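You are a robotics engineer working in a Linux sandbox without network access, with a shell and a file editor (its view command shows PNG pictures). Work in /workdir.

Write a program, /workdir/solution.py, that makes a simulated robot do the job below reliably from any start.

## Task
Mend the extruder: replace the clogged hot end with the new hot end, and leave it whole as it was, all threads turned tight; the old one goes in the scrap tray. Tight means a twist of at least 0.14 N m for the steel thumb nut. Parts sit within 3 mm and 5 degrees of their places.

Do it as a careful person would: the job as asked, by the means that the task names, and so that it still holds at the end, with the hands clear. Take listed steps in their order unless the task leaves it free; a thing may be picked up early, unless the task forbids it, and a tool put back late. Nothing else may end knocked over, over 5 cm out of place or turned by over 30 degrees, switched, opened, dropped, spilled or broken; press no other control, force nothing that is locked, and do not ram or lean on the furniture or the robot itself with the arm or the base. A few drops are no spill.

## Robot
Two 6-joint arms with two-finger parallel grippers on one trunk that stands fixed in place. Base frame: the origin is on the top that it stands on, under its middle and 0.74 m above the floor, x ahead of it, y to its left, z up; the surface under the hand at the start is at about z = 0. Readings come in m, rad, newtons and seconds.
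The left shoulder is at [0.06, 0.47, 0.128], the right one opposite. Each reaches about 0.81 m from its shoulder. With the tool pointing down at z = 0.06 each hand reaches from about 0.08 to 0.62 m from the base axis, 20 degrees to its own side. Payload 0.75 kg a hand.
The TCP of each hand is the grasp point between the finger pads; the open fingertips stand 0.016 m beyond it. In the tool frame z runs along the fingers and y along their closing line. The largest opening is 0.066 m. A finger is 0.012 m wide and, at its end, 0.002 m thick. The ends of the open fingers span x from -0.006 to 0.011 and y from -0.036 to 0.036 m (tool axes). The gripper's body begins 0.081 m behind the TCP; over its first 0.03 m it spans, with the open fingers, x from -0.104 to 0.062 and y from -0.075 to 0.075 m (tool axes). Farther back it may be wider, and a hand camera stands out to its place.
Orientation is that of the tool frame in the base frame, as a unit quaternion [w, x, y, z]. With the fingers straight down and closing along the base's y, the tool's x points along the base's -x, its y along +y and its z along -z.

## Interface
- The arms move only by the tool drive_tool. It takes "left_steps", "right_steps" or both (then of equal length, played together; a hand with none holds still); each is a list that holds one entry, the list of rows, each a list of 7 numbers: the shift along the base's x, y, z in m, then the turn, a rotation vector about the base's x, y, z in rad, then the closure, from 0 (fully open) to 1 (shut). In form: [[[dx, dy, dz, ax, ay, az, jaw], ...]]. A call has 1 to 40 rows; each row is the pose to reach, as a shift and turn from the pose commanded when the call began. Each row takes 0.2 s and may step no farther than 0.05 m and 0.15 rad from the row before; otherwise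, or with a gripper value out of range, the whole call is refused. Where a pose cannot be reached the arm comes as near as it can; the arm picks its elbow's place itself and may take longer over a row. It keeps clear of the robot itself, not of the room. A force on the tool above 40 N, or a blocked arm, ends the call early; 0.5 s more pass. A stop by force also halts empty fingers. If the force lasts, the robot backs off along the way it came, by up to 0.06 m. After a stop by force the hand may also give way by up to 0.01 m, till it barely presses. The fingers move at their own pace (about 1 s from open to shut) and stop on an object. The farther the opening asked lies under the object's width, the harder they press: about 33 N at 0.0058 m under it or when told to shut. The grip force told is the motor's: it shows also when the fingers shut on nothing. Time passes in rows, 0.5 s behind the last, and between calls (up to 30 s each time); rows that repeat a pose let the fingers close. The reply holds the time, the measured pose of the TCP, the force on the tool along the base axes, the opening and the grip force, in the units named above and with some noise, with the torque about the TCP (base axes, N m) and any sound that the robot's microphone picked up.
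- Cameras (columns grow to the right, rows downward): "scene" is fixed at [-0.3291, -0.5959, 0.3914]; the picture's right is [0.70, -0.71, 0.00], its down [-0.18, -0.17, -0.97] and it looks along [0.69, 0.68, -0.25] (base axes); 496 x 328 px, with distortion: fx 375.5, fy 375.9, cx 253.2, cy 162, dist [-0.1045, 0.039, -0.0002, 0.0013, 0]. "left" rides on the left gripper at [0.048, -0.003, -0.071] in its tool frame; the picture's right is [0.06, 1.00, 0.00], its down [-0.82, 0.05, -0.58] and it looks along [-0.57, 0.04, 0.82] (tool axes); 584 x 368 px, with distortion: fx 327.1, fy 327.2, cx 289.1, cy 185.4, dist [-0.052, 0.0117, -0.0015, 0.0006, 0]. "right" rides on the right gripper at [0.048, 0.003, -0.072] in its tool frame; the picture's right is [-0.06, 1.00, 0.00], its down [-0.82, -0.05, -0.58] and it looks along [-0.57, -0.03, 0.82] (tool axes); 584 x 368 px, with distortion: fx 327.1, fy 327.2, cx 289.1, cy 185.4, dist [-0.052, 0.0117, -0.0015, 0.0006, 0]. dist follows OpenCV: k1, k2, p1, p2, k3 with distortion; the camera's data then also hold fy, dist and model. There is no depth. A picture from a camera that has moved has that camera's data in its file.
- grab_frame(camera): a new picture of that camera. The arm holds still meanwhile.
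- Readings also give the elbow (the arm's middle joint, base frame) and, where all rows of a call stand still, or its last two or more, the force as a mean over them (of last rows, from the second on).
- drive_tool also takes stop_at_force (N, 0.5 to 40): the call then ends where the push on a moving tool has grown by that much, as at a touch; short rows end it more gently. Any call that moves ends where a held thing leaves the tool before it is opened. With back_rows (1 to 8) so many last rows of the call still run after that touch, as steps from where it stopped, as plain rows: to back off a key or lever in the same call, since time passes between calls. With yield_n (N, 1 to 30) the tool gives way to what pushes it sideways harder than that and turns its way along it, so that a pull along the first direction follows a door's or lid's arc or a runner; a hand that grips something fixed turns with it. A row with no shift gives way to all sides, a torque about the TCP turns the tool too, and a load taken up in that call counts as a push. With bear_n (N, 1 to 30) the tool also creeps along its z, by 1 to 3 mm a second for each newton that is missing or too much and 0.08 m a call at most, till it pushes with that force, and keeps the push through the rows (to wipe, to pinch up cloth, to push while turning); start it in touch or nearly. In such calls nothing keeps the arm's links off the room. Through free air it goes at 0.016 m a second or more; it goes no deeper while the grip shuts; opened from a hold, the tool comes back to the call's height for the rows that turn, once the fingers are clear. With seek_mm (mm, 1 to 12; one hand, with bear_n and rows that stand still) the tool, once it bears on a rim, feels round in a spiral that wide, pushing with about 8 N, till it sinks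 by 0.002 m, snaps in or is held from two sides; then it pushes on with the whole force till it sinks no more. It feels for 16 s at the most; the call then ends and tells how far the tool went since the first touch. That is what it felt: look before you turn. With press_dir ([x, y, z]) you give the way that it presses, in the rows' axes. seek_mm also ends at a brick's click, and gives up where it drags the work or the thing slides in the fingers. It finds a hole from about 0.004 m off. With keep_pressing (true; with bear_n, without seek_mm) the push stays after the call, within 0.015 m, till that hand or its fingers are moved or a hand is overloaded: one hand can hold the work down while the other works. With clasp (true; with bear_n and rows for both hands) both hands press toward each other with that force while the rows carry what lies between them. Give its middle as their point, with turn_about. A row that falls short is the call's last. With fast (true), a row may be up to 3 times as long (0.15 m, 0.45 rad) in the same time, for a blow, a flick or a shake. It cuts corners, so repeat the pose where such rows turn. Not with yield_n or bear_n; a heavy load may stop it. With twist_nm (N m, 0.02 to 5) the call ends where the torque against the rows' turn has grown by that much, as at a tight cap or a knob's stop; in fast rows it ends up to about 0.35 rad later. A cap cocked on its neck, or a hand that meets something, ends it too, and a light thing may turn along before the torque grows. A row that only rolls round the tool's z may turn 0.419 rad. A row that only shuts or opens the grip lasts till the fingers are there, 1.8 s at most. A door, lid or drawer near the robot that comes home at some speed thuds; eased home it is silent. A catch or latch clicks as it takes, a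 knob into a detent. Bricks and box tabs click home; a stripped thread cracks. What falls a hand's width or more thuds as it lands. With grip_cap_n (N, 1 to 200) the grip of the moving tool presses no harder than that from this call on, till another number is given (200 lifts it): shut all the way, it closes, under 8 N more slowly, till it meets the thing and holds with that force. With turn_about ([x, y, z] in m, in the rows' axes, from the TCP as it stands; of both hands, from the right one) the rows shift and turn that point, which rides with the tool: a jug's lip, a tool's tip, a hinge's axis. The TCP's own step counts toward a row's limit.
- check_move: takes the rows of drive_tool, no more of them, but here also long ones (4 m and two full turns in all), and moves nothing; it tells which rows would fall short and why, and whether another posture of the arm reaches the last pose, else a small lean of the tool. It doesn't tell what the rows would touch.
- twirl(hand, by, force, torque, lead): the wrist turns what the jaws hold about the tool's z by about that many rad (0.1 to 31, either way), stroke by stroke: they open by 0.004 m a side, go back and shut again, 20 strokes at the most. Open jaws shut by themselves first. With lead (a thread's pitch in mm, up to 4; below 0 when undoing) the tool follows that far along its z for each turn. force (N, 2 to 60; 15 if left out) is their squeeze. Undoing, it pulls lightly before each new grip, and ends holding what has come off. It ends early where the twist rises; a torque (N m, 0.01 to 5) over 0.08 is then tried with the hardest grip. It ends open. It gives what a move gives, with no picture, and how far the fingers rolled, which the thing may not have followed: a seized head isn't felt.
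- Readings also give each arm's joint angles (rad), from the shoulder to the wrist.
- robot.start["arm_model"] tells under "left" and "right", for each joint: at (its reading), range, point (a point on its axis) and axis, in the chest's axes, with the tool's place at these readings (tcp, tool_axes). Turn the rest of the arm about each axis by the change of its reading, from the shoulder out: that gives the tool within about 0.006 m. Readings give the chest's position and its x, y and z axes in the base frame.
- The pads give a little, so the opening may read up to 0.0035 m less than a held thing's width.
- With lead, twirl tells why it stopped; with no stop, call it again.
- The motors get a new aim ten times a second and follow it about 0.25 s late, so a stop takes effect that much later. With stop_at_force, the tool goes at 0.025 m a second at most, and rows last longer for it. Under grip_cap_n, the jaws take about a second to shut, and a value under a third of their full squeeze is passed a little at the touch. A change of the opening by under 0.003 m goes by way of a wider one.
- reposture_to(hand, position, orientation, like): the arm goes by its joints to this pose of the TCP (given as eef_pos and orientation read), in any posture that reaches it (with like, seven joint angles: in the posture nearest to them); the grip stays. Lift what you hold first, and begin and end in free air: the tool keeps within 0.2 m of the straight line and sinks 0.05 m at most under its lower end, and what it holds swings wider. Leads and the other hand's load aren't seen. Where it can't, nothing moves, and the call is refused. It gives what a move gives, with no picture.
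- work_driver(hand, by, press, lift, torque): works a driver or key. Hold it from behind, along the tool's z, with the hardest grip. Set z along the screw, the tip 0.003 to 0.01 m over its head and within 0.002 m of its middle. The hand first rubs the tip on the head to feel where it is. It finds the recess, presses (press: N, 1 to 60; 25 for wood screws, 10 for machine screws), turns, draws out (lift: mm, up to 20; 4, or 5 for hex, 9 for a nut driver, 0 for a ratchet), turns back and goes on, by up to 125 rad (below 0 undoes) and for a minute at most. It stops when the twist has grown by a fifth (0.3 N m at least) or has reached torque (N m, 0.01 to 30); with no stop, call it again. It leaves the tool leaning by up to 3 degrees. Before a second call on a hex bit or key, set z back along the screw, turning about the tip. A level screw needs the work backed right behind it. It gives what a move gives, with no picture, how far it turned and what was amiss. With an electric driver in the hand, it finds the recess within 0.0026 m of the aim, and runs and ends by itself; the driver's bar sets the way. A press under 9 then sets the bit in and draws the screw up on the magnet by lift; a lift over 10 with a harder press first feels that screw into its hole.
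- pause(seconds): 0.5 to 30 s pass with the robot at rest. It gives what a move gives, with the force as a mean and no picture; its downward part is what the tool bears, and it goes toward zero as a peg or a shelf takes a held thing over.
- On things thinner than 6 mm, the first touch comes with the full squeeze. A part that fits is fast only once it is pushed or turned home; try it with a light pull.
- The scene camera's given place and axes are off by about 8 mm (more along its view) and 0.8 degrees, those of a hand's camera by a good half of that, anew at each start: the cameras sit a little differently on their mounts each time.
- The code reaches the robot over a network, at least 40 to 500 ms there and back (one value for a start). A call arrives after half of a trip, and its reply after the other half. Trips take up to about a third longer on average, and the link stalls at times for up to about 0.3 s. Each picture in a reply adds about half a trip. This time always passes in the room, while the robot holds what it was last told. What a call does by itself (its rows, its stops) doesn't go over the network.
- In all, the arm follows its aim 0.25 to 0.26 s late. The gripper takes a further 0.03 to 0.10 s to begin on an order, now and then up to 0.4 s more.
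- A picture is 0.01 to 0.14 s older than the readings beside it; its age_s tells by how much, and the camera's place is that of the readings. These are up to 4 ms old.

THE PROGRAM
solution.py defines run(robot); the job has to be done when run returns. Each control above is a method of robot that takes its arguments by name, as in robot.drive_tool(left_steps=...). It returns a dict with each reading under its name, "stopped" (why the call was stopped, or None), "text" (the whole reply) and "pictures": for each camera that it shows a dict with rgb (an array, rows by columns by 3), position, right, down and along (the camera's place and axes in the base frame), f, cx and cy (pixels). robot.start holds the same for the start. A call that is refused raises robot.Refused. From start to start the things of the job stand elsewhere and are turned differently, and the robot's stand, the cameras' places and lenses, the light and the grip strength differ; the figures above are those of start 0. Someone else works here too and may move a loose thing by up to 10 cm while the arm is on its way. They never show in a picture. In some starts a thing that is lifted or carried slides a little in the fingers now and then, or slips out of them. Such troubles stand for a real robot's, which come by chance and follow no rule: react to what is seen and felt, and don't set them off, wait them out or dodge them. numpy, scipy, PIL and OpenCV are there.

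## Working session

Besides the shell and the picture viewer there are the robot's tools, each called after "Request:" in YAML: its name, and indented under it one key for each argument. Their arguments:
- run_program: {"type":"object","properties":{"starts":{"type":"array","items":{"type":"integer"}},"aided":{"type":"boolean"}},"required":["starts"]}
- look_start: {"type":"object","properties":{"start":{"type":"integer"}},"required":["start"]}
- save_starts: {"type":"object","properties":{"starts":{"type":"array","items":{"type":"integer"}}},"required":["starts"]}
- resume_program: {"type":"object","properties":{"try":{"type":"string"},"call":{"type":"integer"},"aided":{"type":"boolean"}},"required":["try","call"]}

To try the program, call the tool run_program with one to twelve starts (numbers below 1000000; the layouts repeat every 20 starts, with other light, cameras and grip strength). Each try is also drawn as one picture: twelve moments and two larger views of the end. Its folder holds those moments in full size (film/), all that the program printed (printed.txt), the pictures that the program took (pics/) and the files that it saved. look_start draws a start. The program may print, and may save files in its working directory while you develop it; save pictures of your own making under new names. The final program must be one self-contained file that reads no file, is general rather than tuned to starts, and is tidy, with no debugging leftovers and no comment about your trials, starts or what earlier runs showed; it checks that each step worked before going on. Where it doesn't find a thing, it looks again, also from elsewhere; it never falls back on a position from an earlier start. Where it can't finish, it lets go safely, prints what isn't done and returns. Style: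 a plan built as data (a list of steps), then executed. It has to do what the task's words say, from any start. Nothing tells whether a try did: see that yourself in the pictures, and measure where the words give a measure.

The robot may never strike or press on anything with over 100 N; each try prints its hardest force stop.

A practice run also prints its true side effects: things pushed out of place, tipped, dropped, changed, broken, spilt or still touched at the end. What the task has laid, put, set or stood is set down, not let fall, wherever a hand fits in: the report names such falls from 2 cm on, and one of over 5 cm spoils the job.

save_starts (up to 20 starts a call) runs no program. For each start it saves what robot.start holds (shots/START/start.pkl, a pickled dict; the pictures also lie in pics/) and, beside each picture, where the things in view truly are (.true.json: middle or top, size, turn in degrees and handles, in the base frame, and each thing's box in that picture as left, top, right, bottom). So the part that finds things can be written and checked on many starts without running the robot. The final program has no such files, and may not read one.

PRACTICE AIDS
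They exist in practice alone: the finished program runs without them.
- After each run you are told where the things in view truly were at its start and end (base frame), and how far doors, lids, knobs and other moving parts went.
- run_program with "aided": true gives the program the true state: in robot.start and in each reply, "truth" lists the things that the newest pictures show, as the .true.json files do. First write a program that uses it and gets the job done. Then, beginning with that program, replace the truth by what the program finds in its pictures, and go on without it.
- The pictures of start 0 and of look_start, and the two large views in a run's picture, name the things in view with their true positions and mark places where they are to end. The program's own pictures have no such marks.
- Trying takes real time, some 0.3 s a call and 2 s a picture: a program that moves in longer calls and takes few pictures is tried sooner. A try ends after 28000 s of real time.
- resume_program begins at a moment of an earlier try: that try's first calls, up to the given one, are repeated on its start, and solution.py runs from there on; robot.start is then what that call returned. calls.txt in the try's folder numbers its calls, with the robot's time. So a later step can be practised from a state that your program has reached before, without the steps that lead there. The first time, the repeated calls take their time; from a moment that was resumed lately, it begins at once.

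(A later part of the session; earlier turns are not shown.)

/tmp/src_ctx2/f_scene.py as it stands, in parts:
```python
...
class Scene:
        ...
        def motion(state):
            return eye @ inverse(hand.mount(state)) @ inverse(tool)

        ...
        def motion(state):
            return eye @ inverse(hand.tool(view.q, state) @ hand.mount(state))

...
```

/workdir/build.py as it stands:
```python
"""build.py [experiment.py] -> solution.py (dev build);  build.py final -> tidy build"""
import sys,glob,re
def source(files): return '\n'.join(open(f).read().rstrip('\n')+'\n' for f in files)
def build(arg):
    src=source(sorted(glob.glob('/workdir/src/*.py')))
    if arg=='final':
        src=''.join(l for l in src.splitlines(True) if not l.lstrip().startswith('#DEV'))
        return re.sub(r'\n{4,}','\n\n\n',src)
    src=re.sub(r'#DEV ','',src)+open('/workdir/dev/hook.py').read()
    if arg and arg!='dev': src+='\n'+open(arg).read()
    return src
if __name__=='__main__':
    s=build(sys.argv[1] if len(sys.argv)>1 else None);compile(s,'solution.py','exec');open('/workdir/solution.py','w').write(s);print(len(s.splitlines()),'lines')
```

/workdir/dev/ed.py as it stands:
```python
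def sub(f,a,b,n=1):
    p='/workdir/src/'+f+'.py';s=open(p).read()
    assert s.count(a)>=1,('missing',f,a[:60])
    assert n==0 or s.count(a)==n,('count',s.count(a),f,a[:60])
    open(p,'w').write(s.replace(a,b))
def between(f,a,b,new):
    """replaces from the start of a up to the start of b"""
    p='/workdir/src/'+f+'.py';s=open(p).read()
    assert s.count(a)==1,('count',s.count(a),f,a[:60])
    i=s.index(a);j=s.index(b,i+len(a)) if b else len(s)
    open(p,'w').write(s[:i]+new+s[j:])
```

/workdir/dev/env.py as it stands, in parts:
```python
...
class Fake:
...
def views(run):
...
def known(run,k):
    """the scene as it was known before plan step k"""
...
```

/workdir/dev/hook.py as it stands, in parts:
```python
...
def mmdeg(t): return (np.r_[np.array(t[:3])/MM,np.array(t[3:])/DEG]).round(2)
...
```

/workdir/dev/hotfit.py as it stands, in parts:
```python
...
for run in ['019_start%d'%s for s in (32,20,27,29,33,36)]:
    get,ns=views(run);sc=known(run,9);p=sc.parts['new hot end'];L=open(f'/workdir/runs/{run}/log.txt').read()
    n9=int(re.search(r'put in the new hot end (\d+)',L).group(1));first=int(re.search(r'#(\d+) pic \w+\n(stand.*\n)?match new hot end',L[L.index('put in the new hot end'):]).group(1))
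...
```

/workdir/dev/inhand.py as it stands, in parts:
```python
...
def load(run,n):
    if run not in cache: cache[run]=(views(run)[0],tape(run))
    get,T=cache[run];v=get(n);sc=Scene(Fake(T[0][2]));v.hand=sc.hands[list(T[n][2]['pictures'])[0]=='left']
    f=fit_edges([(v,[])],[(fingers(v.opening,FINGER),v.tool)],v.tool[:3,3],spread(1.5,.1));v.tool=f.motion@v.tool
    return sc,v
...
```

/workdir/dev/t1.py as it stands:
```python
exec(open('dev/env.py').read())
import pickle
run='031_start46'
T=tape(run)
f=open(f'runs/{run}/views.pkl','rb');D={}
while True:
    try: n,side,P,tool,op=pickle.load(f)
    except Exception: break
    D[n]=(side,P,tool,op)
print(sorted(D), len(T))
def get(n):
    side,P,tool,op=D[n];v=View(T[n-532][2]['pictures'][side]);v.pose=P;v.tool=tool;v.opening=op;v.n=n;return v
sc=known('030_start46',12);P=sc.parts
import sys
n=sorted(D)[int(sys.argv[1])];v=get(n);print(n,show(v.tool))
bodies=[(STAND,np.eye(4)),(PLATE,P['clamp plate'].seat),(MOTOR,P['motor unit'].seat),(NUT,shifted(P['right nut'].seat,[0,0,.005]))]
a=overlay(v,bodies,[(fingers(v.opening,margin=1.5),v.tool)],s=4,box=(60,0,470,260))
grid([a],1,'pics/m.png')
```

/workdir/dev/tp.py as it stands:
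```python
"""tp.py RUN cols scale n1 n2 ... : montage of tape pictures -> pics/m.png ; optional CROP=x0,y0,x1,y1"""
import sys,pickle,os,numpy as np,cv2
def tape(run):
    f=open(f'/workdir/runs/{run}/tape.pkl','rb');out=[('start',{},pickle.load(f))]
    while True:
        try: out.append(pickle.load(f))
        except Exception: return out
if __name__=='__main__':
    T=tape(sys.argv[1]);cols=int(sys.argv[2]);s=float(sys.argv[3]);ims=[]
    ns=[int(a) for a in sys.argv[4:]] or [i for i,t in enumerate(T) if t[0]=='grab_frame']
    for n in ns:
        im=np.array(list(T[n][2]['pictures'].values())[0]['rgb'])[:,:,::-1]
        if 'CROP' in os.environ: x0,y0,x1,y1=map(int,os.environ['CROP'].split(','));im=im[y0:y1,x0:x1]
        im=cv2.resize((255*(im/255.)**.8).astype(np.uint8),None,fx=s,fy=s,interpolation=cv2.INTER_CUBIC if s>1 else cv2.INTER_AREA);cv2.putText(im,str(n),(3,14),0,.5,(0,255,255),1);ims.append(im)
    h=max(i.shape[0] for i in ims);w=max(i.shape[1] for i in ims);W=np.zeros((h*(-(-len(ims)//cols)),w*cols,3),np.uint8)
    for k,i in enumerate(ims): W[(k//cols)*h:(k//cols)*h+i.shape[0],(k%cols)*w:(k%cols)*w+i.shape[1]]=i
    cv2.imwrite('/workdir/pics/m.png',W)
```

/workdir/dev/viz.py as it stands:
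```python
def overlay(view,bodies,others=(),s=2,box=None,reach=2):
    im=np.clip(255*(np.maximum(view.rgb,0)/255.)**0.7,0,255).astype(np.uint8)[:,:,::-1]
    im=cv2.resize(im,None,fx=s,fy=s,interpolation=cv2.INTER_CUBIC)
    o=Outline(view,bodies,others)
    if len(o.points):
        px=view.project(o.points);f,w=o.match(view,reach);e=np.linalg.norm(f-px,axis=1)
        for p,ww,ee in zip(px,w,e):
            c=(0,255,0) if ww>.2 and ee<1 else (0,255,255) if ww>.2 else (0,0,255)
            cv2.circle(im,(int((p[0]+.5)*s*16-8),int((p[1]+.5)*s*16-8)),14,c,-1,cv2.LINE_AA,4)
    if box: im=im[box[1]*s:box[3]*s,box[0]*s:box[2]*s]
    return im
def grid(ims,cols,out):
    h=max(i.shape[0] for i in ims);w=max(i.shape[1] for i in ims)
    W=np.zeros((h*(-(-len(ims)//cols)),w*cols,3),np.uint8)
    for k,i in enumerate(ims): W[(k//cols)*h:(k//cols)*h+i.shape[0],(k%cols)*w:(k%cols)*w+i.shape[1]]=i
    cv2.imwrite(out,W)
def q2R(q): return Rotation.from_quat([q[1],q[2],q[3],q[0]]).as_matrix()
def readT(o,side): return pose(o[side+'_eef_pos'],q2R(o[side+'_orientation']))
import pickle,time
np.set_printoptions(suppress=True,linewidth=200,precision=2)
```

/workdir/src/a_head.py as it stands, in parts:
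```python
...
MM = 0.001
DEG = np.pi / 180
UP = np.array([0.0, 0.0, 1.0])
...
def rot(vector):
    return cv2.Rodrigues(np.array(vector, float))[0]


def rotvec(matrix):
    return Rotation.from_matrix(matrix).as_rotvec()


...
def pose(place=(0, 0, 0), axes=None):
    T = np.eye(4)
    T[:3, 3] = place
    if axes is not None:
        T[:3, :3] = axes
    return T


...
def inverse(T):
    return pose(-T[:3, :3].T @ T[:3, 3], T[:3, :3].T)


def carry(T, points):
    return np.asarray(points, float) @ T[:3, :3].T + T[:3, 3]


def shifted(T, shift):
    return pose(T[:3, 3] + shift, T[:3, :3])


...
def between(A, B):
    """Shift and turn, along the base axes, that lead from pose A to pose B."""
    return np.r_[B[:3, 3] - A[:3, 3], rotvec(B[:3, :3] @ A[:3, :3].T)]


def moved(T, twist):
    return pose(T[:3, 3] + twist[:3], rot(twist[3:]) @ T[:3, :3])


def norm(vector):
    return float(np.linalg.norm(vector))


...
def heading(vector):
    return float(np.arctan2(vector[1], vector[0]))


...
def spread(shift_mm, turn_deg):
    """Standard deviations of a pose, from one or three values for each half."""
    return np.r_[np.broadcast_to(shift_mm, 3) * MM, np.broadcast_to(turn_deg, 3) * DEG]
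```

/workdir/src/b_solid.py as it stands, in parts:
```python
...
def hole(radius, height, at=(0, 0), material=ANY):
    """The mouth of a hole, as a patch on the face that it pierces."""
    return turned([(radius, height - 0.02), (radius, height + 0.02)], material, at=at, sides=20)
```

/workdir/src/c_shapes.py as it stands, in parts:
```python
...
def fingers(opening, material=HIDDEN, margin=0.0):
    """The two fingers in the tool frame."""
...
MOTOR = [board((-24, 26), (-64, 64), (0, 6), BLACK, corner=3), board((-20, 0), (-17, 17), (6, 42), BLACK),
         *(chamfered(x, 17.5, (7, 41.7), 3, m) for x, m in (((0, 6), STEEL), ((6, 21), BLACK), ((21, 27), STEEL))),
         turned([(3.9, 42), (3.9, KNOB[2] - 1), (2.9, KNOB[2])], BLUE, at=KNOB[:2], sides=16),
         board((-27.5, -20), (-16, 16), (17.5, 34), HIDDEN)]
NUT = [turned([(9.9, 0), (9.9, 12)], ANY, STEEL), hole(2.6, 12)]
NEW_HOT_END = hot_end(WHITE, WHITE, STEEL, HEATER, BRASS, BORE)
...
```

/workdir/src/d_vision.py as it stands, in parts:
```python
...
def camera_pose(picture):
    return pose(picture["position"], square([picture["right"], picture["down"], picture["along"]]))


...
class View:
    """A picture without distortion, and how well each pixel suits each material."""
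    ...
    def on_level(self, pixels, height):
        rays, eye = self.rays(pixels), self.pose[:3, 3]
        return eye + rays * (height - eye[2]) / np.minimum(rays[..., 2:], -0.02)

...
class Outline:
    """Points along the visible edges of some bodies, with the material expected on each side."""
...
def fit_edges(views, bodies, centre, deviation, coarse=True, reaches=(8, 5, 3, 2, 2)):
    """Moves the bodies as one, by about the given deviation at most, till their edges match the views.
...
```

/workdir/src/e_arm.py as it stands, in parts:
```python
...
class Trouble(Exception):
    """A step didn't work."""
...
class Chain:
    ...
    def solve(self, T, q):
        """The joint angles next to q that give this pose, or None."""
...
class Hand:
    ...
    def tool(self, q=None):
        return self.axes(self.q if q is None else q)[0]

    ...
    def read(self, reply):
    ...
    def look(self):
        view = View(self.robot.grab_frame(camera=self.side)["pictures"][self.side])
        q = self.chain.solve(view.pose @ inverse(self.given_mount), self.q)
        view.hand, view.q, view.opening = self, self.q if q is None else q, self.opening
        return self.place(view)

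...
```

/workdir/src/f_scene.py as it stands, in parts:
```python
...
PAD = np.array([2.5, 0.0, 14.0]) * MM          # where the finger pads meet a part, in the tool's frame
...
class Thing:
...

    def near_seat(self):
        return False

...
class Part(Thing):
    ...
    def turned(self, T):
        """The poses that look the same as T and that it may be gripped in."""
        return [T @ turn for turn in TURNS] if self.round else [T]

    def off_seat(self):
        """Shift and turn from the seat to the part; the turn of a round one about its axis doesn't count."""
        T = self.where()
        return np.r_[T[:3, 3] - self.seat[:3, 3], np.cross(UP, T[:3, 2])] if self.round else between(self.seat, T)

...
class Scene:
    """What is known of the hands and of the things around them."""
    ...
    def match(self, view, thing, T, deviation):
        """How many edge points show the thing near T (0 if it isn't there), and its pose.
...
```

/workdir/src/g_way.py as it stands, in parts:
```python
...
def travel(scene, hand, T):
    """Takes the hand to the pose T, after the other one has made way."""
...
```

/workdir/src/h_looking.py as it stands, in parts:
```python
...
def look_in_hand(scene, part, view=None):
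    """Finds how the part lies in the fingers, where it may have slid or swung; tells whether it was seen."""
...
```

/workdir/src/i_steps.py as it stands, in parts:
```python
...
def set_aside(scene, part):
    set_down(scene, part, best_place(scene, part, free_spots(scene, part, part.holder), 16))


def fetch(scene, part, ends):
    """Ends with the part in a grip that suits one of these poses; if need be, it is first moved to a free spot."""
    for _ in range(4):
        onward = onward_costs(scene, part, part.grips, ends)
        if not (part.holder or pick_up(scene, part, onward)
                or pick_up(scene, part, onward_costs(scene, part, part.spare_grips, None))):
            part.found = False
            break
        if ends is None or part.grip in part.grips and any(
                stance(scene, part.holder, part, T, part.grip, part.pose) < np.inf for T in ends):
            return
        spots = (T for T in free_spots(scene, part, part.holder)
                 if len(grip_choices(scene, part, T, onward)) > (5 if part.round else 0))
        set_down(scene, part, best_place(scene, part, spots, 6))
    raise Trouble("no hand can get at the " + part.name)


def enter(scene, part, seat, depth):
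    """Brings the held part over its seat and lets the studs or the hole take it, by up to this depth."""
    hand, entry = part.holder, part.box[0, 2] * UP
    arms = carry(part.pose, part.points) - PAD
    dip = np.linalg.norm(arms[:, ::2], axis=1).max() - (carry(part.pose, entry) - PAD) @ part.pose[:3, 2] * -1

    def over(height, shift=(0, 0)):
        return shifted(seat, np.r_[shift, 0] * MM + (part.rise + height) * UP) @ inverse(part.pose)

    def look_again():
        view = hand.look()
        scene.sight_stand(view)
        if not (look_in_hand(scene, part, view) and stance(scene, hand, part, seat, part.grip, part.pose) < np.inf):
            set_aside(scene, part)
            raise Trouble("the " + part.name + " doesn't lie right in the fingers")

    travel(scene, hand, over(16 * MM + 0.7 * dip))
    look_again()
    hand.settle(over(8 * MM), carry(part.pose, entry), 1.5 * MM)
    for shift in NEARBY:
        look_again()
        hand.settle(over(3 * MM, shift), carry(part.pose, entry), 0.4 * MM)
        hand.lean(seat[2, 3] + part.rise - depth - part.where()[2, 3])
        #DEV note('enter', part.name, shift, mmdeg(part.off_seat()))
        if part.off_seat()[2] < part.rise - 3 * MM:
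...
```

View /workdir/pics/m.png

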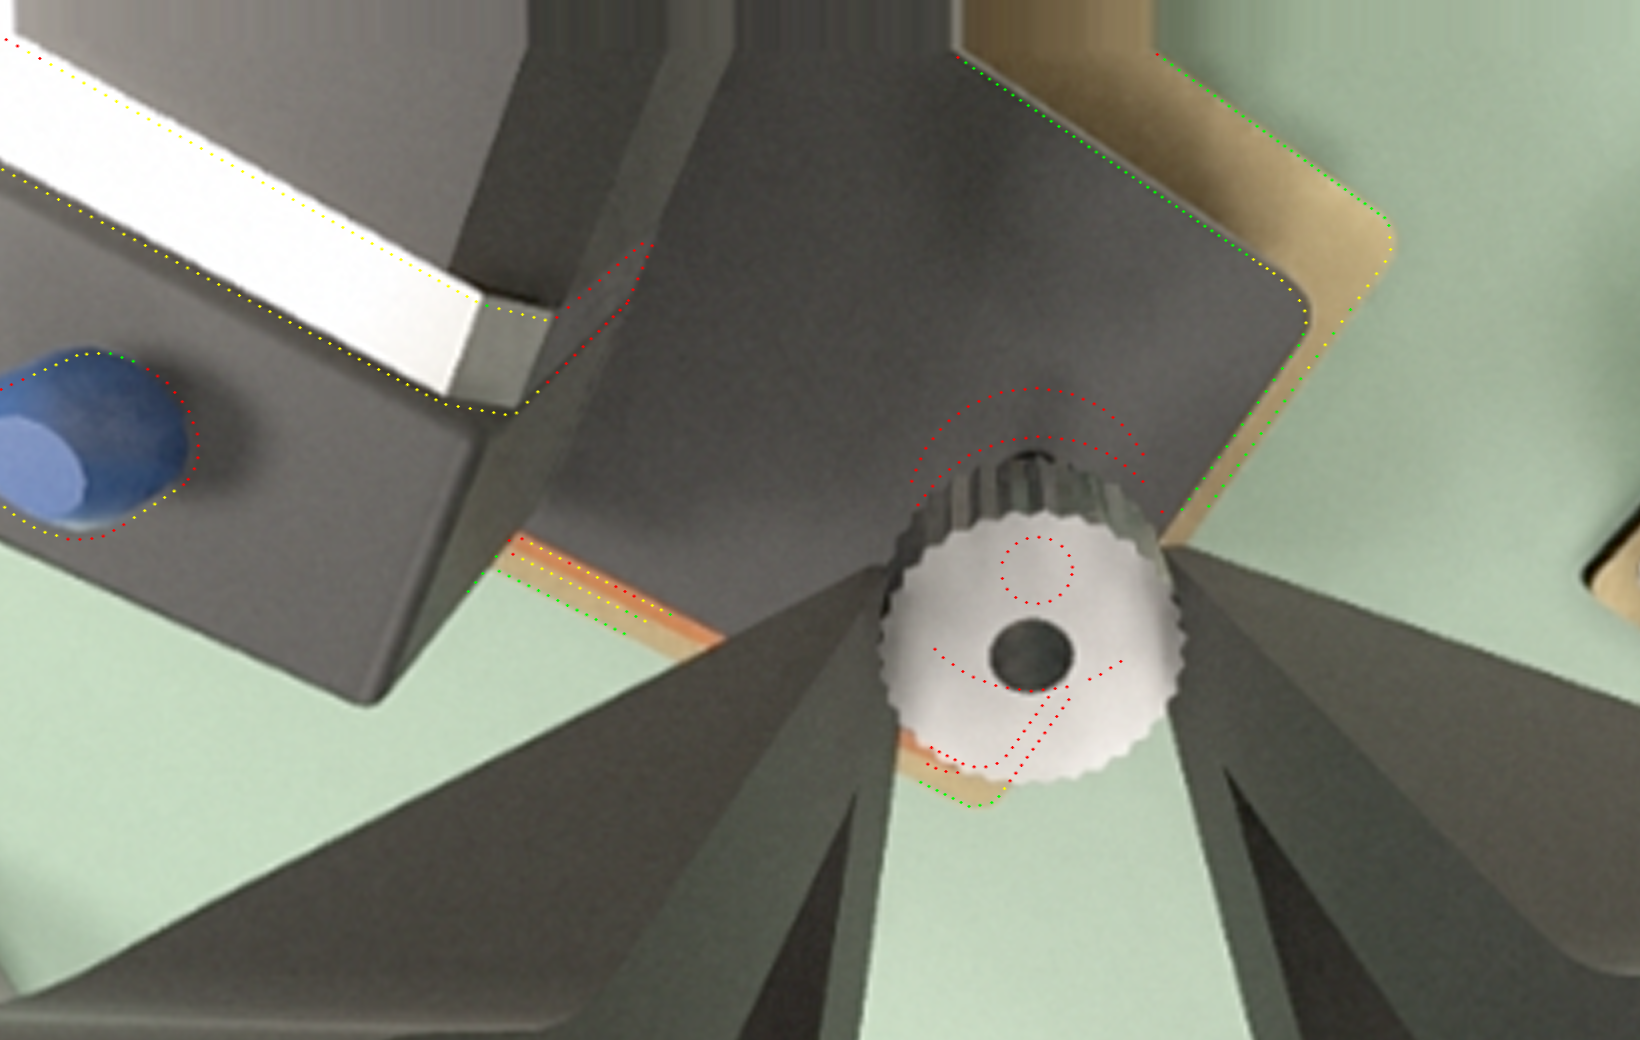

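```bash
cd /workdir && sed -i 's/box=(60,0,470,260)/box=(240,70,400,230)/; s/s=4/s=6/' dev/t1.py && OMP_NUM_THREADS=1 python dev/t1.py 10;  grep -A8 " #621 " runs/031_start46/log.txt | cut -c1-170
```

```text
[534, 555, 558, 561, 571, 574, 587, 590, 604, 607, 621, 624, 630, 633, 647, 650, 661, 664, 678, 681, 695, 698, 712, 715, 728, 731, 741, 744, 758, 761, 775] 246
621 [ -2.3  -54.75 122.11 171.51  53.1    1.54]
 #621 pic right
match right nut 621 [ 0.07  0.03 -0.14  0.1  -0.25  0.12] sd [0.58 0.18 0.88 1.43 1.63 1.9 ] share 0.69 58 alike 0.95
match right nut 621 [-0.71  0.15  0.46 -0.06  2.46  0.06] sd [0.62 0.22 0.95 1.72 2.19 1.94] share 0.65 53 alike 0.94
match right nut 621 [ 0.97  0.02 -1.33  0.18 -3.98  0.02] sd [0.79 0.18 1.15 1.49 2.09 1.89] share 0.68 60 alike 0.97
in hand right nut [ 1.04 -0.03  2.99  0.16 -2.6   0.1 ]
SCAN (0, -1.5) 
   before [ 0.64 -0.98 12.37  0.01 -0.14  0.  ] [('motor unit', [0.251, -0.09, 0.117], 0), ('steel thumb nut', [0.13, -0.166, 0.006], 0), ('steel thumb nut', [0.253, -0.1
   after [-1.29 -2.65  2.97 -1.49  0.84  0.  ] [('motor unit', [0.251, -0.09, 0.117], 0), ('steel thumb nut', [0.13, -0.166, 0.006], 0), ('steel thumb nut', [0.252, -0.14
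   seen [-1.26 -2.64  3.1  -1.55  1.1   0.  ] [ 0.08 -0.09  0.12 -0.01  0.03 -0.01] 95
```

View /workdir/pics/m.png

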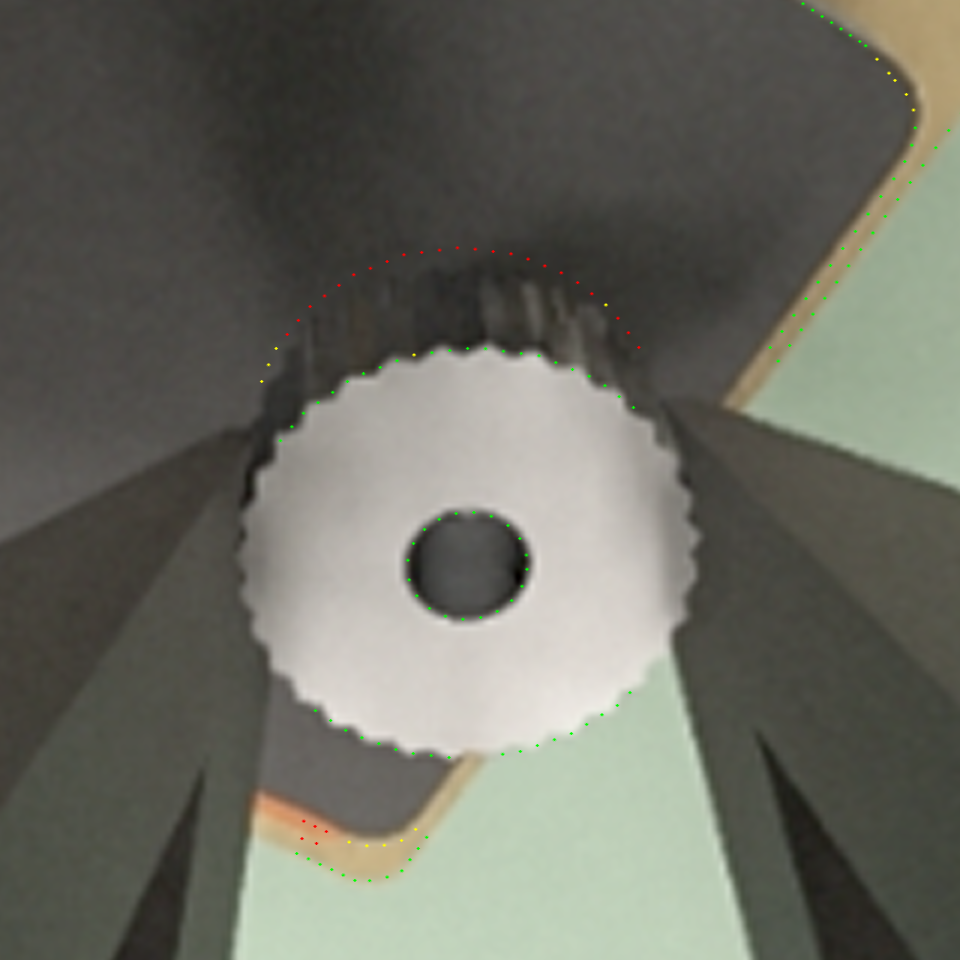

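```bash
cd /workdir && cat > dev/t2.py <<'EOF'
exec(open('dev/env.py').read())
for run in ['030_start40','030_start41','030_start43','030_start45','030_start46']:
    T=tape(run);st=T[0][2];sc=Scene(Fake(st))
    for h in sc.hands:
        s=h.side
        d0=mmdeg(between(np.eye(4),inverse(h.chain.tool)@readT(st,s)))
        E=[];L=[];last=None
        for k,kw,o in T[1:]:
            if k=='grab_frame' and kw['camera']==s:
                C=camera_pose(o['pictures'][s]);tool=C@inverse(h.given_mount)
                if s+'_eef_pos' in o: E.append(between(np.eye(4),inverse(tool)@readT(o,s)))
                if last is not None: L.append(between(np.eye(4),inverse(tool)@last))
            elif k=='drive_tool': last=readT(o,s)
        print(run,s,'start',d0,'| grab',(mmdeg(np.mean(E,0)),mmdeg(np.std(E,0))) if E else None,'| last',mmdeg(np.mean(L,0)),mmdeg(np.std(L,0)))
print(st['arm_model']['right']['tcp'],st['right_eef_pos'],st['pictures']['right']['position'],st['pictures']['right'].keys())
print([ (k,list(o.keys())) for k,kw,o in T[1:] if k=='grab_frame'][0])
EOF
OMP_NUM_THREADS=1 python dev/t2.py
```

```text
030_start40 right start [-0.1   0.2  -0.   -0.03  0.01 -0.04] | grab None | last [ 0.86 -0.19 -0.01  0.1   0.01  0.  ] [0.57 0.49 0.17 0.06 0.06 0.08]
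030_start40 left start [ 0.    0.2   0.    0.03 -0.01  0.02] | grab None | last [ 0.56 -1.23 -0.2   0.08  0.03  0.01] [0.55 1.02 0.32 0.12 0.07 0.05]
030_start41 right start [-0.32 -0.05 -0.   -0.03  0.02 -0.05] | grab None | last [ 0.34 -0.52 -0.06 -0.01 -0.06  0.01] [0.53 0.5  0.21 0.06 0.07 0.05]
030_start41 left start [-0.16  0.06 -0.1  -0.03  0.   -0.  ] | grab None | last [-0.18 -1.23 -0.22  0.02 -0.05 -0.01] [1.04 0.95 0.29 0.08 0.06 0.05]
030_start43 right start [-0.06 -0.04 -0.   -0.09  0.1   0.01] | grab None | last [ 0.38 -0.92  0.26 -0.03  0.04  0.  ] [0.52 0.41 0.18 0.05 0.05 0.05]
030_start43 left start [ 0.2   0.36 -0.1   0.02 -0.06 -0.01] | grab None | last [-0.68 -0.9  -0.22 -0.02  0.04 -0.01] [0.64 0.8  0.3  0.08 0.07 0.04]
030_start45 right start [-0.2   0.1   0.2   0.06  0.   -0.06] | grab None | last [ 0.34 -0.29  0.07 -0.02 -0.04 -0.03] [0.45 0.46 0.2  0.05 0.05 0.05]
030_start45 left start [-0.3   0.1   0.1  -0.01 -0.02 -0.02] | grab None | last [-0.11 -1.03 -0.09  0.02 -0.05 -0.  ] [1.16 1.23 0.29 0.06 0.07 0.05]
030_start46 right start [-0.05  0.07  0.1  -0.07 -0.04 -0.03] | grab None | last [-0.34  0.99 -0.07 -0.09 -0.    0.02] [0.69 0.62 0.2  0.07 0.07 0.05]
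030_start46 left start [-0.19 -0.04  0.2   0.02 -0.    0.07] | grab None | last [ 0.96  1.08  0.16 -0.05  0.02  0.01] [1.06 1.04 0.31 0.05 0.06 0.05]
[0.3265, -0.261, 0.1642] [0.3264, -0.2609, 0.2922] [ 0.28 -0.26  0.36] dict_keys(['position', 'right', 'down', 'along', 'f', 'cx', 'cy', 'fy', 'dist', 'model', 'age_s', 'rgb'])
('grab_frame', ['stopped', 'text', 'taken', 'pictures'])
```

```bash
cd /workdir && cat > dev/t2.py <<'EOF'
exec(open('dev/env.py').read())
for run in ['030_start40','030_start41','030_start46']:
    T=tape(run);st=T[0][2];sc=Scene(Fake(st))
    for h in sc.hands:
        s=h.side;A=[];b=[];last=None;rows=[]
        for i,(k,kw,o) in enumerate(T[1:]):
            if k=='grab_frame' and kw['camera']==s and last is not None:
                C=camera_pose(o['pictures'][s]);tool=C@inverse(h.given_mount)
                A.append(np.c_[np.eye(3),last[:3,:3]]);b.append(tool[:3,3]-last[:3,3])
                rows.append((i+1,(last[:3,3]*1e3).round(0),round(heading(last[:3,0])/DEG),(b[-1]*1e3).round(1),(carry(inverse(last),C[:3,3])*1e3).round(1),mmdeg(between(last,tool))[3:]))
            elif k=='drive_tool': last=readT(o,s)
        A=np.vstack(A);b=np.hstack(b);x=np.linalg.lstsq(A,b,rcond=None)[0]
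        print(run,s,(x*1e3).round(2),'res',((A@x-b).reshape(-1,3).std(0)*1e3).round(2))
        if run.endswith('46') and s=='right':
            for r in rows[:40:2]: print('   ',*r)
            print(h.given_mount[:3,3]*1e3, st['pictures'][s]['position'].tolist() if hasattr(st['pictures'][s]['position'],'tolist') else st['pictures'][s]['position'])
EOF
OMP_NUM_THREADS=1 python dev/t2.py
```

```text
030_start40 right [-0.71 -0.24  0.49 -0.7   0.23  0.53] res [0.17 0.17 0.17]
030_start40 left [ 0.16 -1.4  -0.44  0.13  1.31 -0.45] res [0.19 0.16 0.32]
030_start41 right [-0.63 -0.38  0.58 -0.43  0.45  0.66] res [0.13 0.18 0.15]
030_start41 left [ 0.63 -1.43 -0.3   0.7   1.57 -0.13] res [0.15 0.16 0.14]
030_start46 right [ 0.22  0.88  0.49  0.29 -0.72  0.52] res [0.18 0.24 0.16]
    3 [129. -38. 281.] -180 [-0.1  0.2 -0.2] [ 47.2   3.7 -71.9] [-0.07  0.07 -0.02]
    7 [206. -94. 234.] 179 [ 0.   0.2 -0. ] [ 47.1   3.6 -72.2] [-0.03  0.08  0.12]
    11 [ 251. -181.  213.] -92 [0.8 0.6 0. ] [ 46.8   2.7 -71.9] [ 0.12 -0.02 -0.01]
    15 [ 281. -132.  202.] -57 [ 1.2  1.1 -0. ] [ 47.    1.9 -72. ] [0.11 0.02 0.04]
    19 [ 185. -118.  176.] -162 [ 0.5  0.3 -0.1] [ 46.7   3.7 -71.8] [-0.11 -0.02 -0.  ]
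    23 [ 224. -166.  173.] -113 [ 0.9  0.2 -0.4] [ 46.9   2.8 -71.5] [-0.03 -0.08 -0.05]
    54 [124. -39. 278.] 180 [-0.2 -0.1  0.1] [ 47.5   3.3 -72.2] [-0.   -0.06  0.05]
    58 [ 233. -259.  281.] 179 [-0.1  0.3 -0.1] [ 47.3   3.7 -72. ] [0.02 0.04 0.02]
    62 [ 276. -159.  279.] -91 [0.7 0.3 0. ] [ 47.    2.6 -72.1] [0.12 0.03 0.05]
    66 [ 215. -269.  286.] -1 [0.4 1.4 0. ] [ 47.6   2.3 -72.1] [0.15 0.04 0.  ]
    124 [ 249. -147.  145.] 32 [ 0.   1.8 -0.1] [ 48.1   2.1 -72. ] [ 0.17 -0.03 -0.01]
    136 [ 110. -110.   65.] 27 [0.1 1.6 0.1] [ 48.1   2.3 -72.2] [ 0.12  0.08 -0.06]
    188 [252. -36. 143.] 39 [0.1 1.1 0. ] [ 48.    2.8 -72.2] [0.11 0.01 0.01]
    199 [ 130. -171.   64.] 27 [-0.3  1.6  0. ] [ 47.6   2.  -72.2] [ 0.08 -0.02 -0.03]
    223 [258. -92. 157.] -2 [ 0.2  1.7 -0.1] [ 47.3   1.9 -72. ] [ 0.18 -0.    0.03]
    235 [  -1. -163.   88.] 27 [ 0.4  1.6 -0.2] [ 48.2   2.5 -72. ] [0.24 0.02 0.04]
    260 [249. -90. 135.] -92 [0.8 0.6 0.1] [ 46.8   2.7 -72.2] [ 0.11 -0.08  0.03]
    270 [ 297. -486.   66.] -122 [ 0.5 -0.   0.1] [ 47.    3.  -72.2] [-0.    0.01 -0.01]
    342 [134.  -5.  44.] 165 [ 0.1  0.2 -0.1] [ 47.2   3.6 -72. ] [-0.01 -0.04  0.09]
    353 [ 153. -259.   72.] -92 [ 0.8  0.6 -0.1] [ 46.7   2.8 -71.9] [ 0.05 -0.1  -0.02]
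[ 47.22   3.46 -72.13] [0.2799, -0.2569, 0.3649]
030_start46 left [-1.45  0.65 -0.55 -1.42 -0.54 -0.55] res [0.21 0.24 0.2 ]
```

```bash
cd /workdir
cat > dev/t3.py <<'EOF'
exec(open('dev/env.py').read())
import re
for run in ['030_start40','030_start41','030_start43','030_start45','030_start46']:
    get,ns=views(run);sc=known(run,4);log=open(f'runs/{run}/log.txt').read()
    seg=log[log.index('===== take off the right nut'):log.index('===== take off the motor')]+log[log.index('===== screw on the right'):]
    done=set()
    for m in re.finditer(r'match (right|left) nut (\d+) ',seg):
        n=int(m.group(2));nut=sc.parts[m.group(1)+' nut']
        if n in done: continue
        done.add(n);v=get(n)
        if v.opening<0.06 or norm(v.tool[:2,3]-nut.seat[:2,3])>.01: continue
        oth=[(fingers(v.opening,margin=1.5),v.tool),(MOTOR,sc.parts['motor unit'].seat)]
        fit=fit_edges([(v,oth)],[(NUT,nut.seat)],nut.seat[:3,3],spread([.6,.6,.01],.01))
        T=fit.motion@nut.seat;o=Outline(v,[(NUT,T)],oth,1.0);f,w=o.match(v,2)
        loc=carry(inverse(T),o.points);top=loc[:,2]>.0115
        P=carry(inverse(T),v.on_level(f,T[2,3]+.012));r=np.linalg.norm(P[:,:2],axis=1)*1e3;r0=np.linalg.norm(loc[:,:2],axis=1)*1e3
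        a=top&(r0>5)&(w>.2);b=top&(r0<5)&(w>.2);c=(loc[:,2]<.0005)&(w>.2)
        Pb=carry(inverse(T),v.on_level(f,T[2,3]));rb=np.linalg.norm(Pb[:,:2],axis=1)*1e3
        print(run,n,mmdeg(fit.twist)[:2],'outer %.2f (%d) hole %.2f (%d) bottom %.2f (%d)'%(r[a].mean(),a.sum(),r[b].mean(),b.sum(),rb[c].mean(),c.sum()))
EOF
OMP_NUM_THREADS=1 python dev/t3.py 2>/dev/null
```

```text
030_start40 69 [-0.01 -0.05] outer 9.95 (166) hole 2.68 (49) bottom nan (0)
030_start40 132 [0.12 0.07] outer 9.95 (162) hole 2.65 (47) bottom 9.25 (19)
030_start40 554 [ 0.02 -0.03] outer 9.97 (125) hole 2.62 (44) bottom nan (0)
030_start40 647 [0.15 0.02] outer 9.94 (160) hole 2.62 (46) bottom 9.77 (1)
030_start40 672 [0.2  0.04] outer 9.90 (153) hole 2.55 (44) bottom nan (0)
030_start41 81 [ 0.15 -0.16] outer 9.82 (152) hole 2.69 (45) bottom 9.41 (17)
030_start41 148 [0.36 0.2 ] outer 9.87 (153) hole 2.65 (44) bottom nan (0)
030_start41 593 [ 0.34 -0.16] outer 9.86 (134) hole 2.68 (40) bottom 9.60 (4)
030_start41 754 [-0.07  0.05] outer 9.86 (132) hole 2.69 (39) bottom 9.25 (5)
030_start43 71 [ 0.22 -0.15] outer 9.81 (176) hole 2.73 (50) bottom 9.39 (20)
030_start43 137 [0.09 0.03] outer 9.82 (167) hole 2.73 (48) bottom 9.26 (44)
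030_start43 674 [ 0.2  -0.15] outer 9.84 (149) hole 2.67 (45) bottom 9.29 (4)
030_start43 771 [ 0.24 -0.25] outer 9.84 (159) hole 2.70 (45) bottom 9.43 (18)
030_start45 79 [-0.02 -0.04] outer 9.85 (176) hole 2.71 (50) bottom 9.38 (26)
030_start45 138 [ 0.2  -0.19] outer 9.82 (162) hole 2.70 (47) bottom 9.00 (1)
030_start45 614 [0.41 0.21] outer 9.84 (155) hole 2.73 (38) bottom 9.34 (28)
030_start45 708 [ 0.35 -0.2 ] outer 9.80 (148) hole 2.73 (39) bottom 9.44 (3)
030_start46 69 [ 0.08 -0.07] outer 9.86 (157) hole 2.74 (46) bottom 9.39 (6)
030_start46 139 [ 0.11 -0.03] outer 9.87 (159) hole 2.74 (45) bottom 9.11 (38)
030_start46 668 [ 0.07 -0.06] outer 9.85 (141) hole 2.69 (43) bottom nan (0)
030_start46 816 [ 0.02 -0.05] outer 9.83 (155) hole 2.71 (44) bottom 9.39 (16)
```

```bash
cd /workdir && cat > dev/t4.py <<'EOF'
exec(open('dev/env.py').read())
import pickle
run='031_start46'
T=tape(run)
f=open(f'runs/{run}/views.pkl','rb');D={}
while True:
    try: n,side,P,tool,op=pickle.load(f)
    except Exception: break
    D[n]=(side,P,tool,op)
def get(n):
    side,P,tool,op=D[n];v=View(T[n-532][2]['pictures'][side]);v.pose=P;v.tool=tool;v.opening=op;v.n=n;return v
sc=known('030_start46',12);nut=sc.parts['right nut'];g=inverse(nut.grips[0].pose)
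N2=[turned([(9.35,0),(9.85,0.8),(9.85,12)],ANY,STEEL),hole(2.7,12)]
for n in (621,630,647):
    v=get(n);print('true',mmdeg(between(g,inverse(v.tool)@shifted(nut.seat,[0,0,.005])@pose(axes=rot(UP*heading(v.tool[:3,0]))))))
for name,solids,fing in (('old',NUT,lambda o:fingers(o,margin=1.5)),('dims',N2,lambda o:fingers(o,margin=1.5)),('dims+f',N2,lambda o:fingers(o+.001,FINGER))):
    H=moved(g,np.array([1.5,-.5,2.2,0,0,0])*MM);print(name)
    for n in sorted(D)[1:14]:
        v=get(n);v.pose=inverse(v.tool)@v.pose
        fit=fit_edges([(v,[(fing(v.opening),np.eye(4))])],[(solids,H)],PAD,spread([2,1,2],[2,4,2]))
        H=fit.motion@H
        if n in (555,558,561,574,621,630): print('  ',n,mmdeg(between(g,H)),mmdeg(np.sqrt(np.diag(fit.covariance))),round(fit.share,2),fit.count)
EOF
OMP_NUM_THREADS=1 python dev/t4.py 2>&1 | tail -30
```

```text
true [  2.33  -0.08   1.18  -1.26  -1.13 179.99]
true [  2.46   0.08   1.46  -2.    -0.77 179.98]
true [  2.56  -0.1    1.35  -2.52  -0.34 179.98]
old
   555 [ 1.91 -0.01  2.53 -0.    0.54  0.06] [0.85 0.2  1.2  1.52 2.11 1.91] 0.9 56
   558 [ 2.1  -0.02  2.32 -0.07  0.48  0.12] [0.85 0.2  1.2  1.54 2.14 1.91] 0.98 61
   561 [ 2.26  0.02  2.15 -0.04  0.82  0.15] [0.86 0.2  1.21 1.51 2.11 1.9 ] 0.98 62
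   574 [ 2.38  0.09  1.9  -0.23  0.73  0.28] [0.86 0.2  1.18 1.48 2.1  1.89] 0.98 62
   621 [ 2.79  0.06  1.   -0.2   0.81  0.52] [0.86 0.23 1.15 1.5  2.09 1.89] 0.98 62
   630 [2.98 0.08 0.66 0.01 0.83 0.45] [0.87 0.25 1.14 1.51 2.05 1.89] 1.0 64
dims
   555 [1.9  0.02 2.45 0.04 0.16 0.  ] [0.83 0.19 1.17 1.51 2.12 1.91] 0.95 59
   558 [ 2.13  0.03  2.2   0.17  0.42 -0.03] [0.82 0.18 1.15 1.5  2.1  1.91] 1.0 63
   561 [ 2.28  0.01  2.02  0.29  0.66 -0.04] [0.82 0.18 1.12 1.45 2.05 1.89] 0.98 62
   574 [ 2.33  0.    1.87  0.36  0.51 -0.13] [0.83 0.19 1.13 1.52 2.04 1.89] 1.0 63
   621 [ 2.39  0.03  1.4   0.29 -0.18 -0.11] [0.82 0.21 1.09 1.52 2.06 1.88] 1.0 64
   630 [ 2.46  0.02  1.24  0.24 -0.32 -0.18] [0.83 0.21 1.07 1.52 2.05 1.88] 1.0 64
dims+f
   555 [ 1.93  0.02  2.4  -0.02  0.15  0.04] [0.52 0.16 0.72 1.39 1.57 1.86] 0.95 83
   558 [ 2.2   0.07  2.12 -0.    0.5  -0.05] [0.46 0.15 0.63 1.29 1.46 1.85] 0.99 91
   561 [ 2.27  0.03  2.02  0.16  0.62 -0.04] [0.48 0.15 0.63 1.29 1.46 1.83] 0.98 89
   574 [ 2.38  0.02  1.8   0.23  0.55 -0.07] [0.46 0.15 0.6  1.28 1.4  1.83] 1.0 90
   621 [ 2.15  0.05  1.61  0.32 -0.72  0.03] [0.5  0.17 0.63 1.35 1.56 1.84] 0.98 89
   630 [ 1.92  0.02  1.79  0.4  -1.5  -0.  ] [0.5  0.17 0.63 1.37 1.55 1.83] 1.0 88
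```

```bash
cd /workdir && python - <<'EOF'
import sys;sys.path.insert(0,'dev')
from ed import *
sub('src/e_arm.py','''        q = self.chain.solve(view.pose @ inverse(self.given_mount), self.q)
        view.hand, view.q, view.opening = self, self.q if q is None else q, self.opening
''','''        view.hand, view.q, view.opening = self, self.q, self.opening
''')
sub('src/c_shapes.py','NUT = [turned([(9.9, 0), (9.9, 12)], ANY, STEEL), hole(2.6, 12)]','NUT = [turned([(9.35, 0), (9.85, 0.8), (9.85, 12)], ANY, STEEL), hole(2.7, 12)]')
sub('src/f_scene.py','''    def near_seat(self):
        return norm(self.off_seat()[:2])''','''    def swing(self):
        """How far the held part has turned out of its grip."""
        return norm(rotvec((self.grip.pose @ self.pose)[:3, :3]))

    def near_seat(self):
        return norm(self.off_seat()[:2])''')
sub('src/i_steps.py','''        if ends is None or part.grip in part.grips and any(''','''        if ends is None or part.grip in part.grips and part.swing() < 12 * DEG and any(''')
between('src/i_steps.py','''    hand, entry = part.holder, part.box[0, 2] * UP''','''    def over(height''','''    hand, entry, held = part.holder, part.box[0, 2] * UP, part.pose
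    arms = carry(held, part.points) - PAD
    dip = np.linalg.norm(arms[:, ::2], axis=1).max() + (arms @ held[:3, 2]).min()     # were it to swing on the way

''')
between('src/i_steps.py','''        if not (look_in_hand(scene, part, view) and stance''','''    travel(scene, hand, over(16''','''        if not look_in_hand(scene, part, view):
            set_aside(scene, part)
            raise Trouble("the " + part.name + " doesn't lie right in the fingers")
        if norm(np.cross(held[:3, 2], part.pose[:3, 2])) > 7 * DEG:
            raise Trouble("the " + part.name + " has swung in the fingers")

''')
EOF
sed -n '/^def enter/,/^def seated/p' src/i_steps.py; python build.py dev
```

```text
def enter(scene, part, seat, depth):
    """Brings the held part over its seat and lets the studs or the hole take it, by up to this depth."""
    hand, entry = part.holder, part.box[0, 2] * UP
    arms = carry(part.pose, part.points) - PAD
    dip = np.linalg.norm(arms[:, ::2], axis=1).max() - (carry(part.pose, entry) - PAD) @ part.pose[:3, 2] * -1

    def over(height, shift=(0, 0)):
        return shifted(seat, np.r_[shift, 0] * MM + (part.rise + height) * UP) @ inverse(part.pose)

    def look_again():
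        view = hand.look()
        scene.sight_stand(view)
        if not (look_in_hand(scene, part, view) and stance(scene, hand, part, seat, part.grip, part.pose) < np.inf):
            set_aside(scene, part)
            raise Trouble("the " + part.name + " doesn't lie right in the fingers")

    travel(scene, hand, over(16 * MM + 0.7 * dip))
    look_again()
    hand.settle(over(8 * MM), carry(part.pose, entry), 1.5 * MM)
    for shift in NEARBY:
        look_again()
        hand.settle(over(3 * MM, shift), carry(part.pose, entry), 0.4 * MM)
        hand.lean(seat[2, 3] + part.rise - depth - part.where()[2, 3])
        #DEV note('enter', part.name, shift, mmdeg(part.off_seat()))
        if part.off_seat()[2] < part.rise - 3 * MM:
            return
        hand.lean(depth)
        hand.straight(over(7 * MM))
    raise Trouble("the " + part.name + " doesn't find its seat")


def seated(part):
1984 linesTraceback (most recent call last):
  File "<stdin>", line 3, in <module>
  File "/workdir/dev/ed.py", line 2, in sub
    p='/workdir/src/'+f+'.py';s=open(p).read()
                                ~~~~^^^
FileNotFoundError: [Errno 2] No such file or directory: '/workdir/src/src/e_arm.py.py'
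```

```bash
cd /workdir && python - <<'EOF'
import sys;sys.path.insert(0,'dev')
from ed import *
sub('e_arm','''        q = self.chain.solve(view.pose @ inverse(self.given_mount), self.q)
        view.hand, view.q, view.opening = self, self.q if q is None else q, self.opening
''','''        view.hand, view.q, view.opening = self, self.q, self.opening
''')
sub('c_shapes','NUT = [turned([(9.9, 0), (9.9, 12)], ANY, STEEL), hole(2.6, 12)]','NUT = [turned([(9.35, 0), (9.85, 0.8), (9.85, 12)], ANY, STEEL), hole(2.7, 12)]')
sub('f_scene','''    def near_seat(self):
        return norm(self.off_seat()[:2])''','''    def swing(self):
        """How far the held part has turned out of its grip."""
        return norm(rotvec((self.grip.pose @ self.pose)[:3, :3]))

    def near_seat(self):
        return norm(self.off_seat()[:2])''')
sub('i_steps','''        if ends is None or part.grip in part.grips and any(''','''        if ends is None or part.grip in part.grips and part.swing() < 12 * DEG and any(''')
between('i_steps','''    hand, entry = part.holder, part.box[0, 2] * UP''','''    def over(height''','''    hand, entry, held = part.holder, part.box[0, 2] * UP, part.pose
    arms = carry(held, part.points) - PAD
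    dip = np.linalg.norm(arms[:, ::2], axis=1).max() + (arms @ held[:3, 2]).min()     # were it to swing on the way

''')
between('i_steps','''        if not (look_in_hand(scene, part, view) and stance''','''    travel(scene, hand, over(16''','''        if not look_in_hand(scene, part, view):
            set_aside(scene, part)
            raise Trouble("the " + part.name + " doesn't lie right in the fingers")
        if norm(np.cross(held[:3, 2], part.pose[:3, 2])) > 7 * DEG:
            raise Trouble("the " + part.name + " has swung in the fingers")

''')
EOF
sed -n '/^def enter/,/^def seated/p' src/i_steps.py; python build.py dev
```

```text
def enter(scene, part, seat, depth):
    """Brings the held part over its seat and lets the studs or the hole take it, by up to this depth."""
    hand, entry, held = part.holder, part.box[0, 2] * UP, part.pose
    arms = carry(held, part.points) - PAD
    dip = np.linalg.norm(arms[:, ::2], axis=1).max() + (arms @ held[:3, 2]).min()     # were it to swing on the way

    def over(height, shift=(0, 0)):
        return shifted(seat, np.r_[shift, 0] * MM + (part.rise + height) * UP) @ inverse(part.pose)

    def look_again():
        view = hand.look()
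        scene.sight_stand(view)
        if not look_in_hand(scene, part, view):
            set_aside(scene, part)
            raise Trouble("the " + part.name + " doesn't lie right in the fingers")
        if norm(np.cross(held[:3, 2], part.pose[:3, 2])) > 7 * DEG:
            raise Trouble("the " + part.name + " has swung in the fingers")

    travel(scene, hand, over(16 * MM + 0.7 * dip))
    look_again()
    hand.settle(over(8 * MM), carry(part.pose, entry), 1.5 * MM)
    for shift in NEARBY:
        look_again()
        hand.settle(over(3 * MM, shift), carry(part.pose, entry), 0.4 * MM)
        hand.lean(seat[2, 3] + part.rise - depth - part.where()[2, 3])
        #DEV note('enter', part.name, shift, mmdeg(part.off_seat()))
        if part.off_seat()[2] < part.rise - 3 * MM:
            return
        hand.lean(depth)
        hand.straight(over(7 * MM))
    raise Trouble("the " + part.name + " doesn't find its seat")


def seated(part):
1989 lines
```

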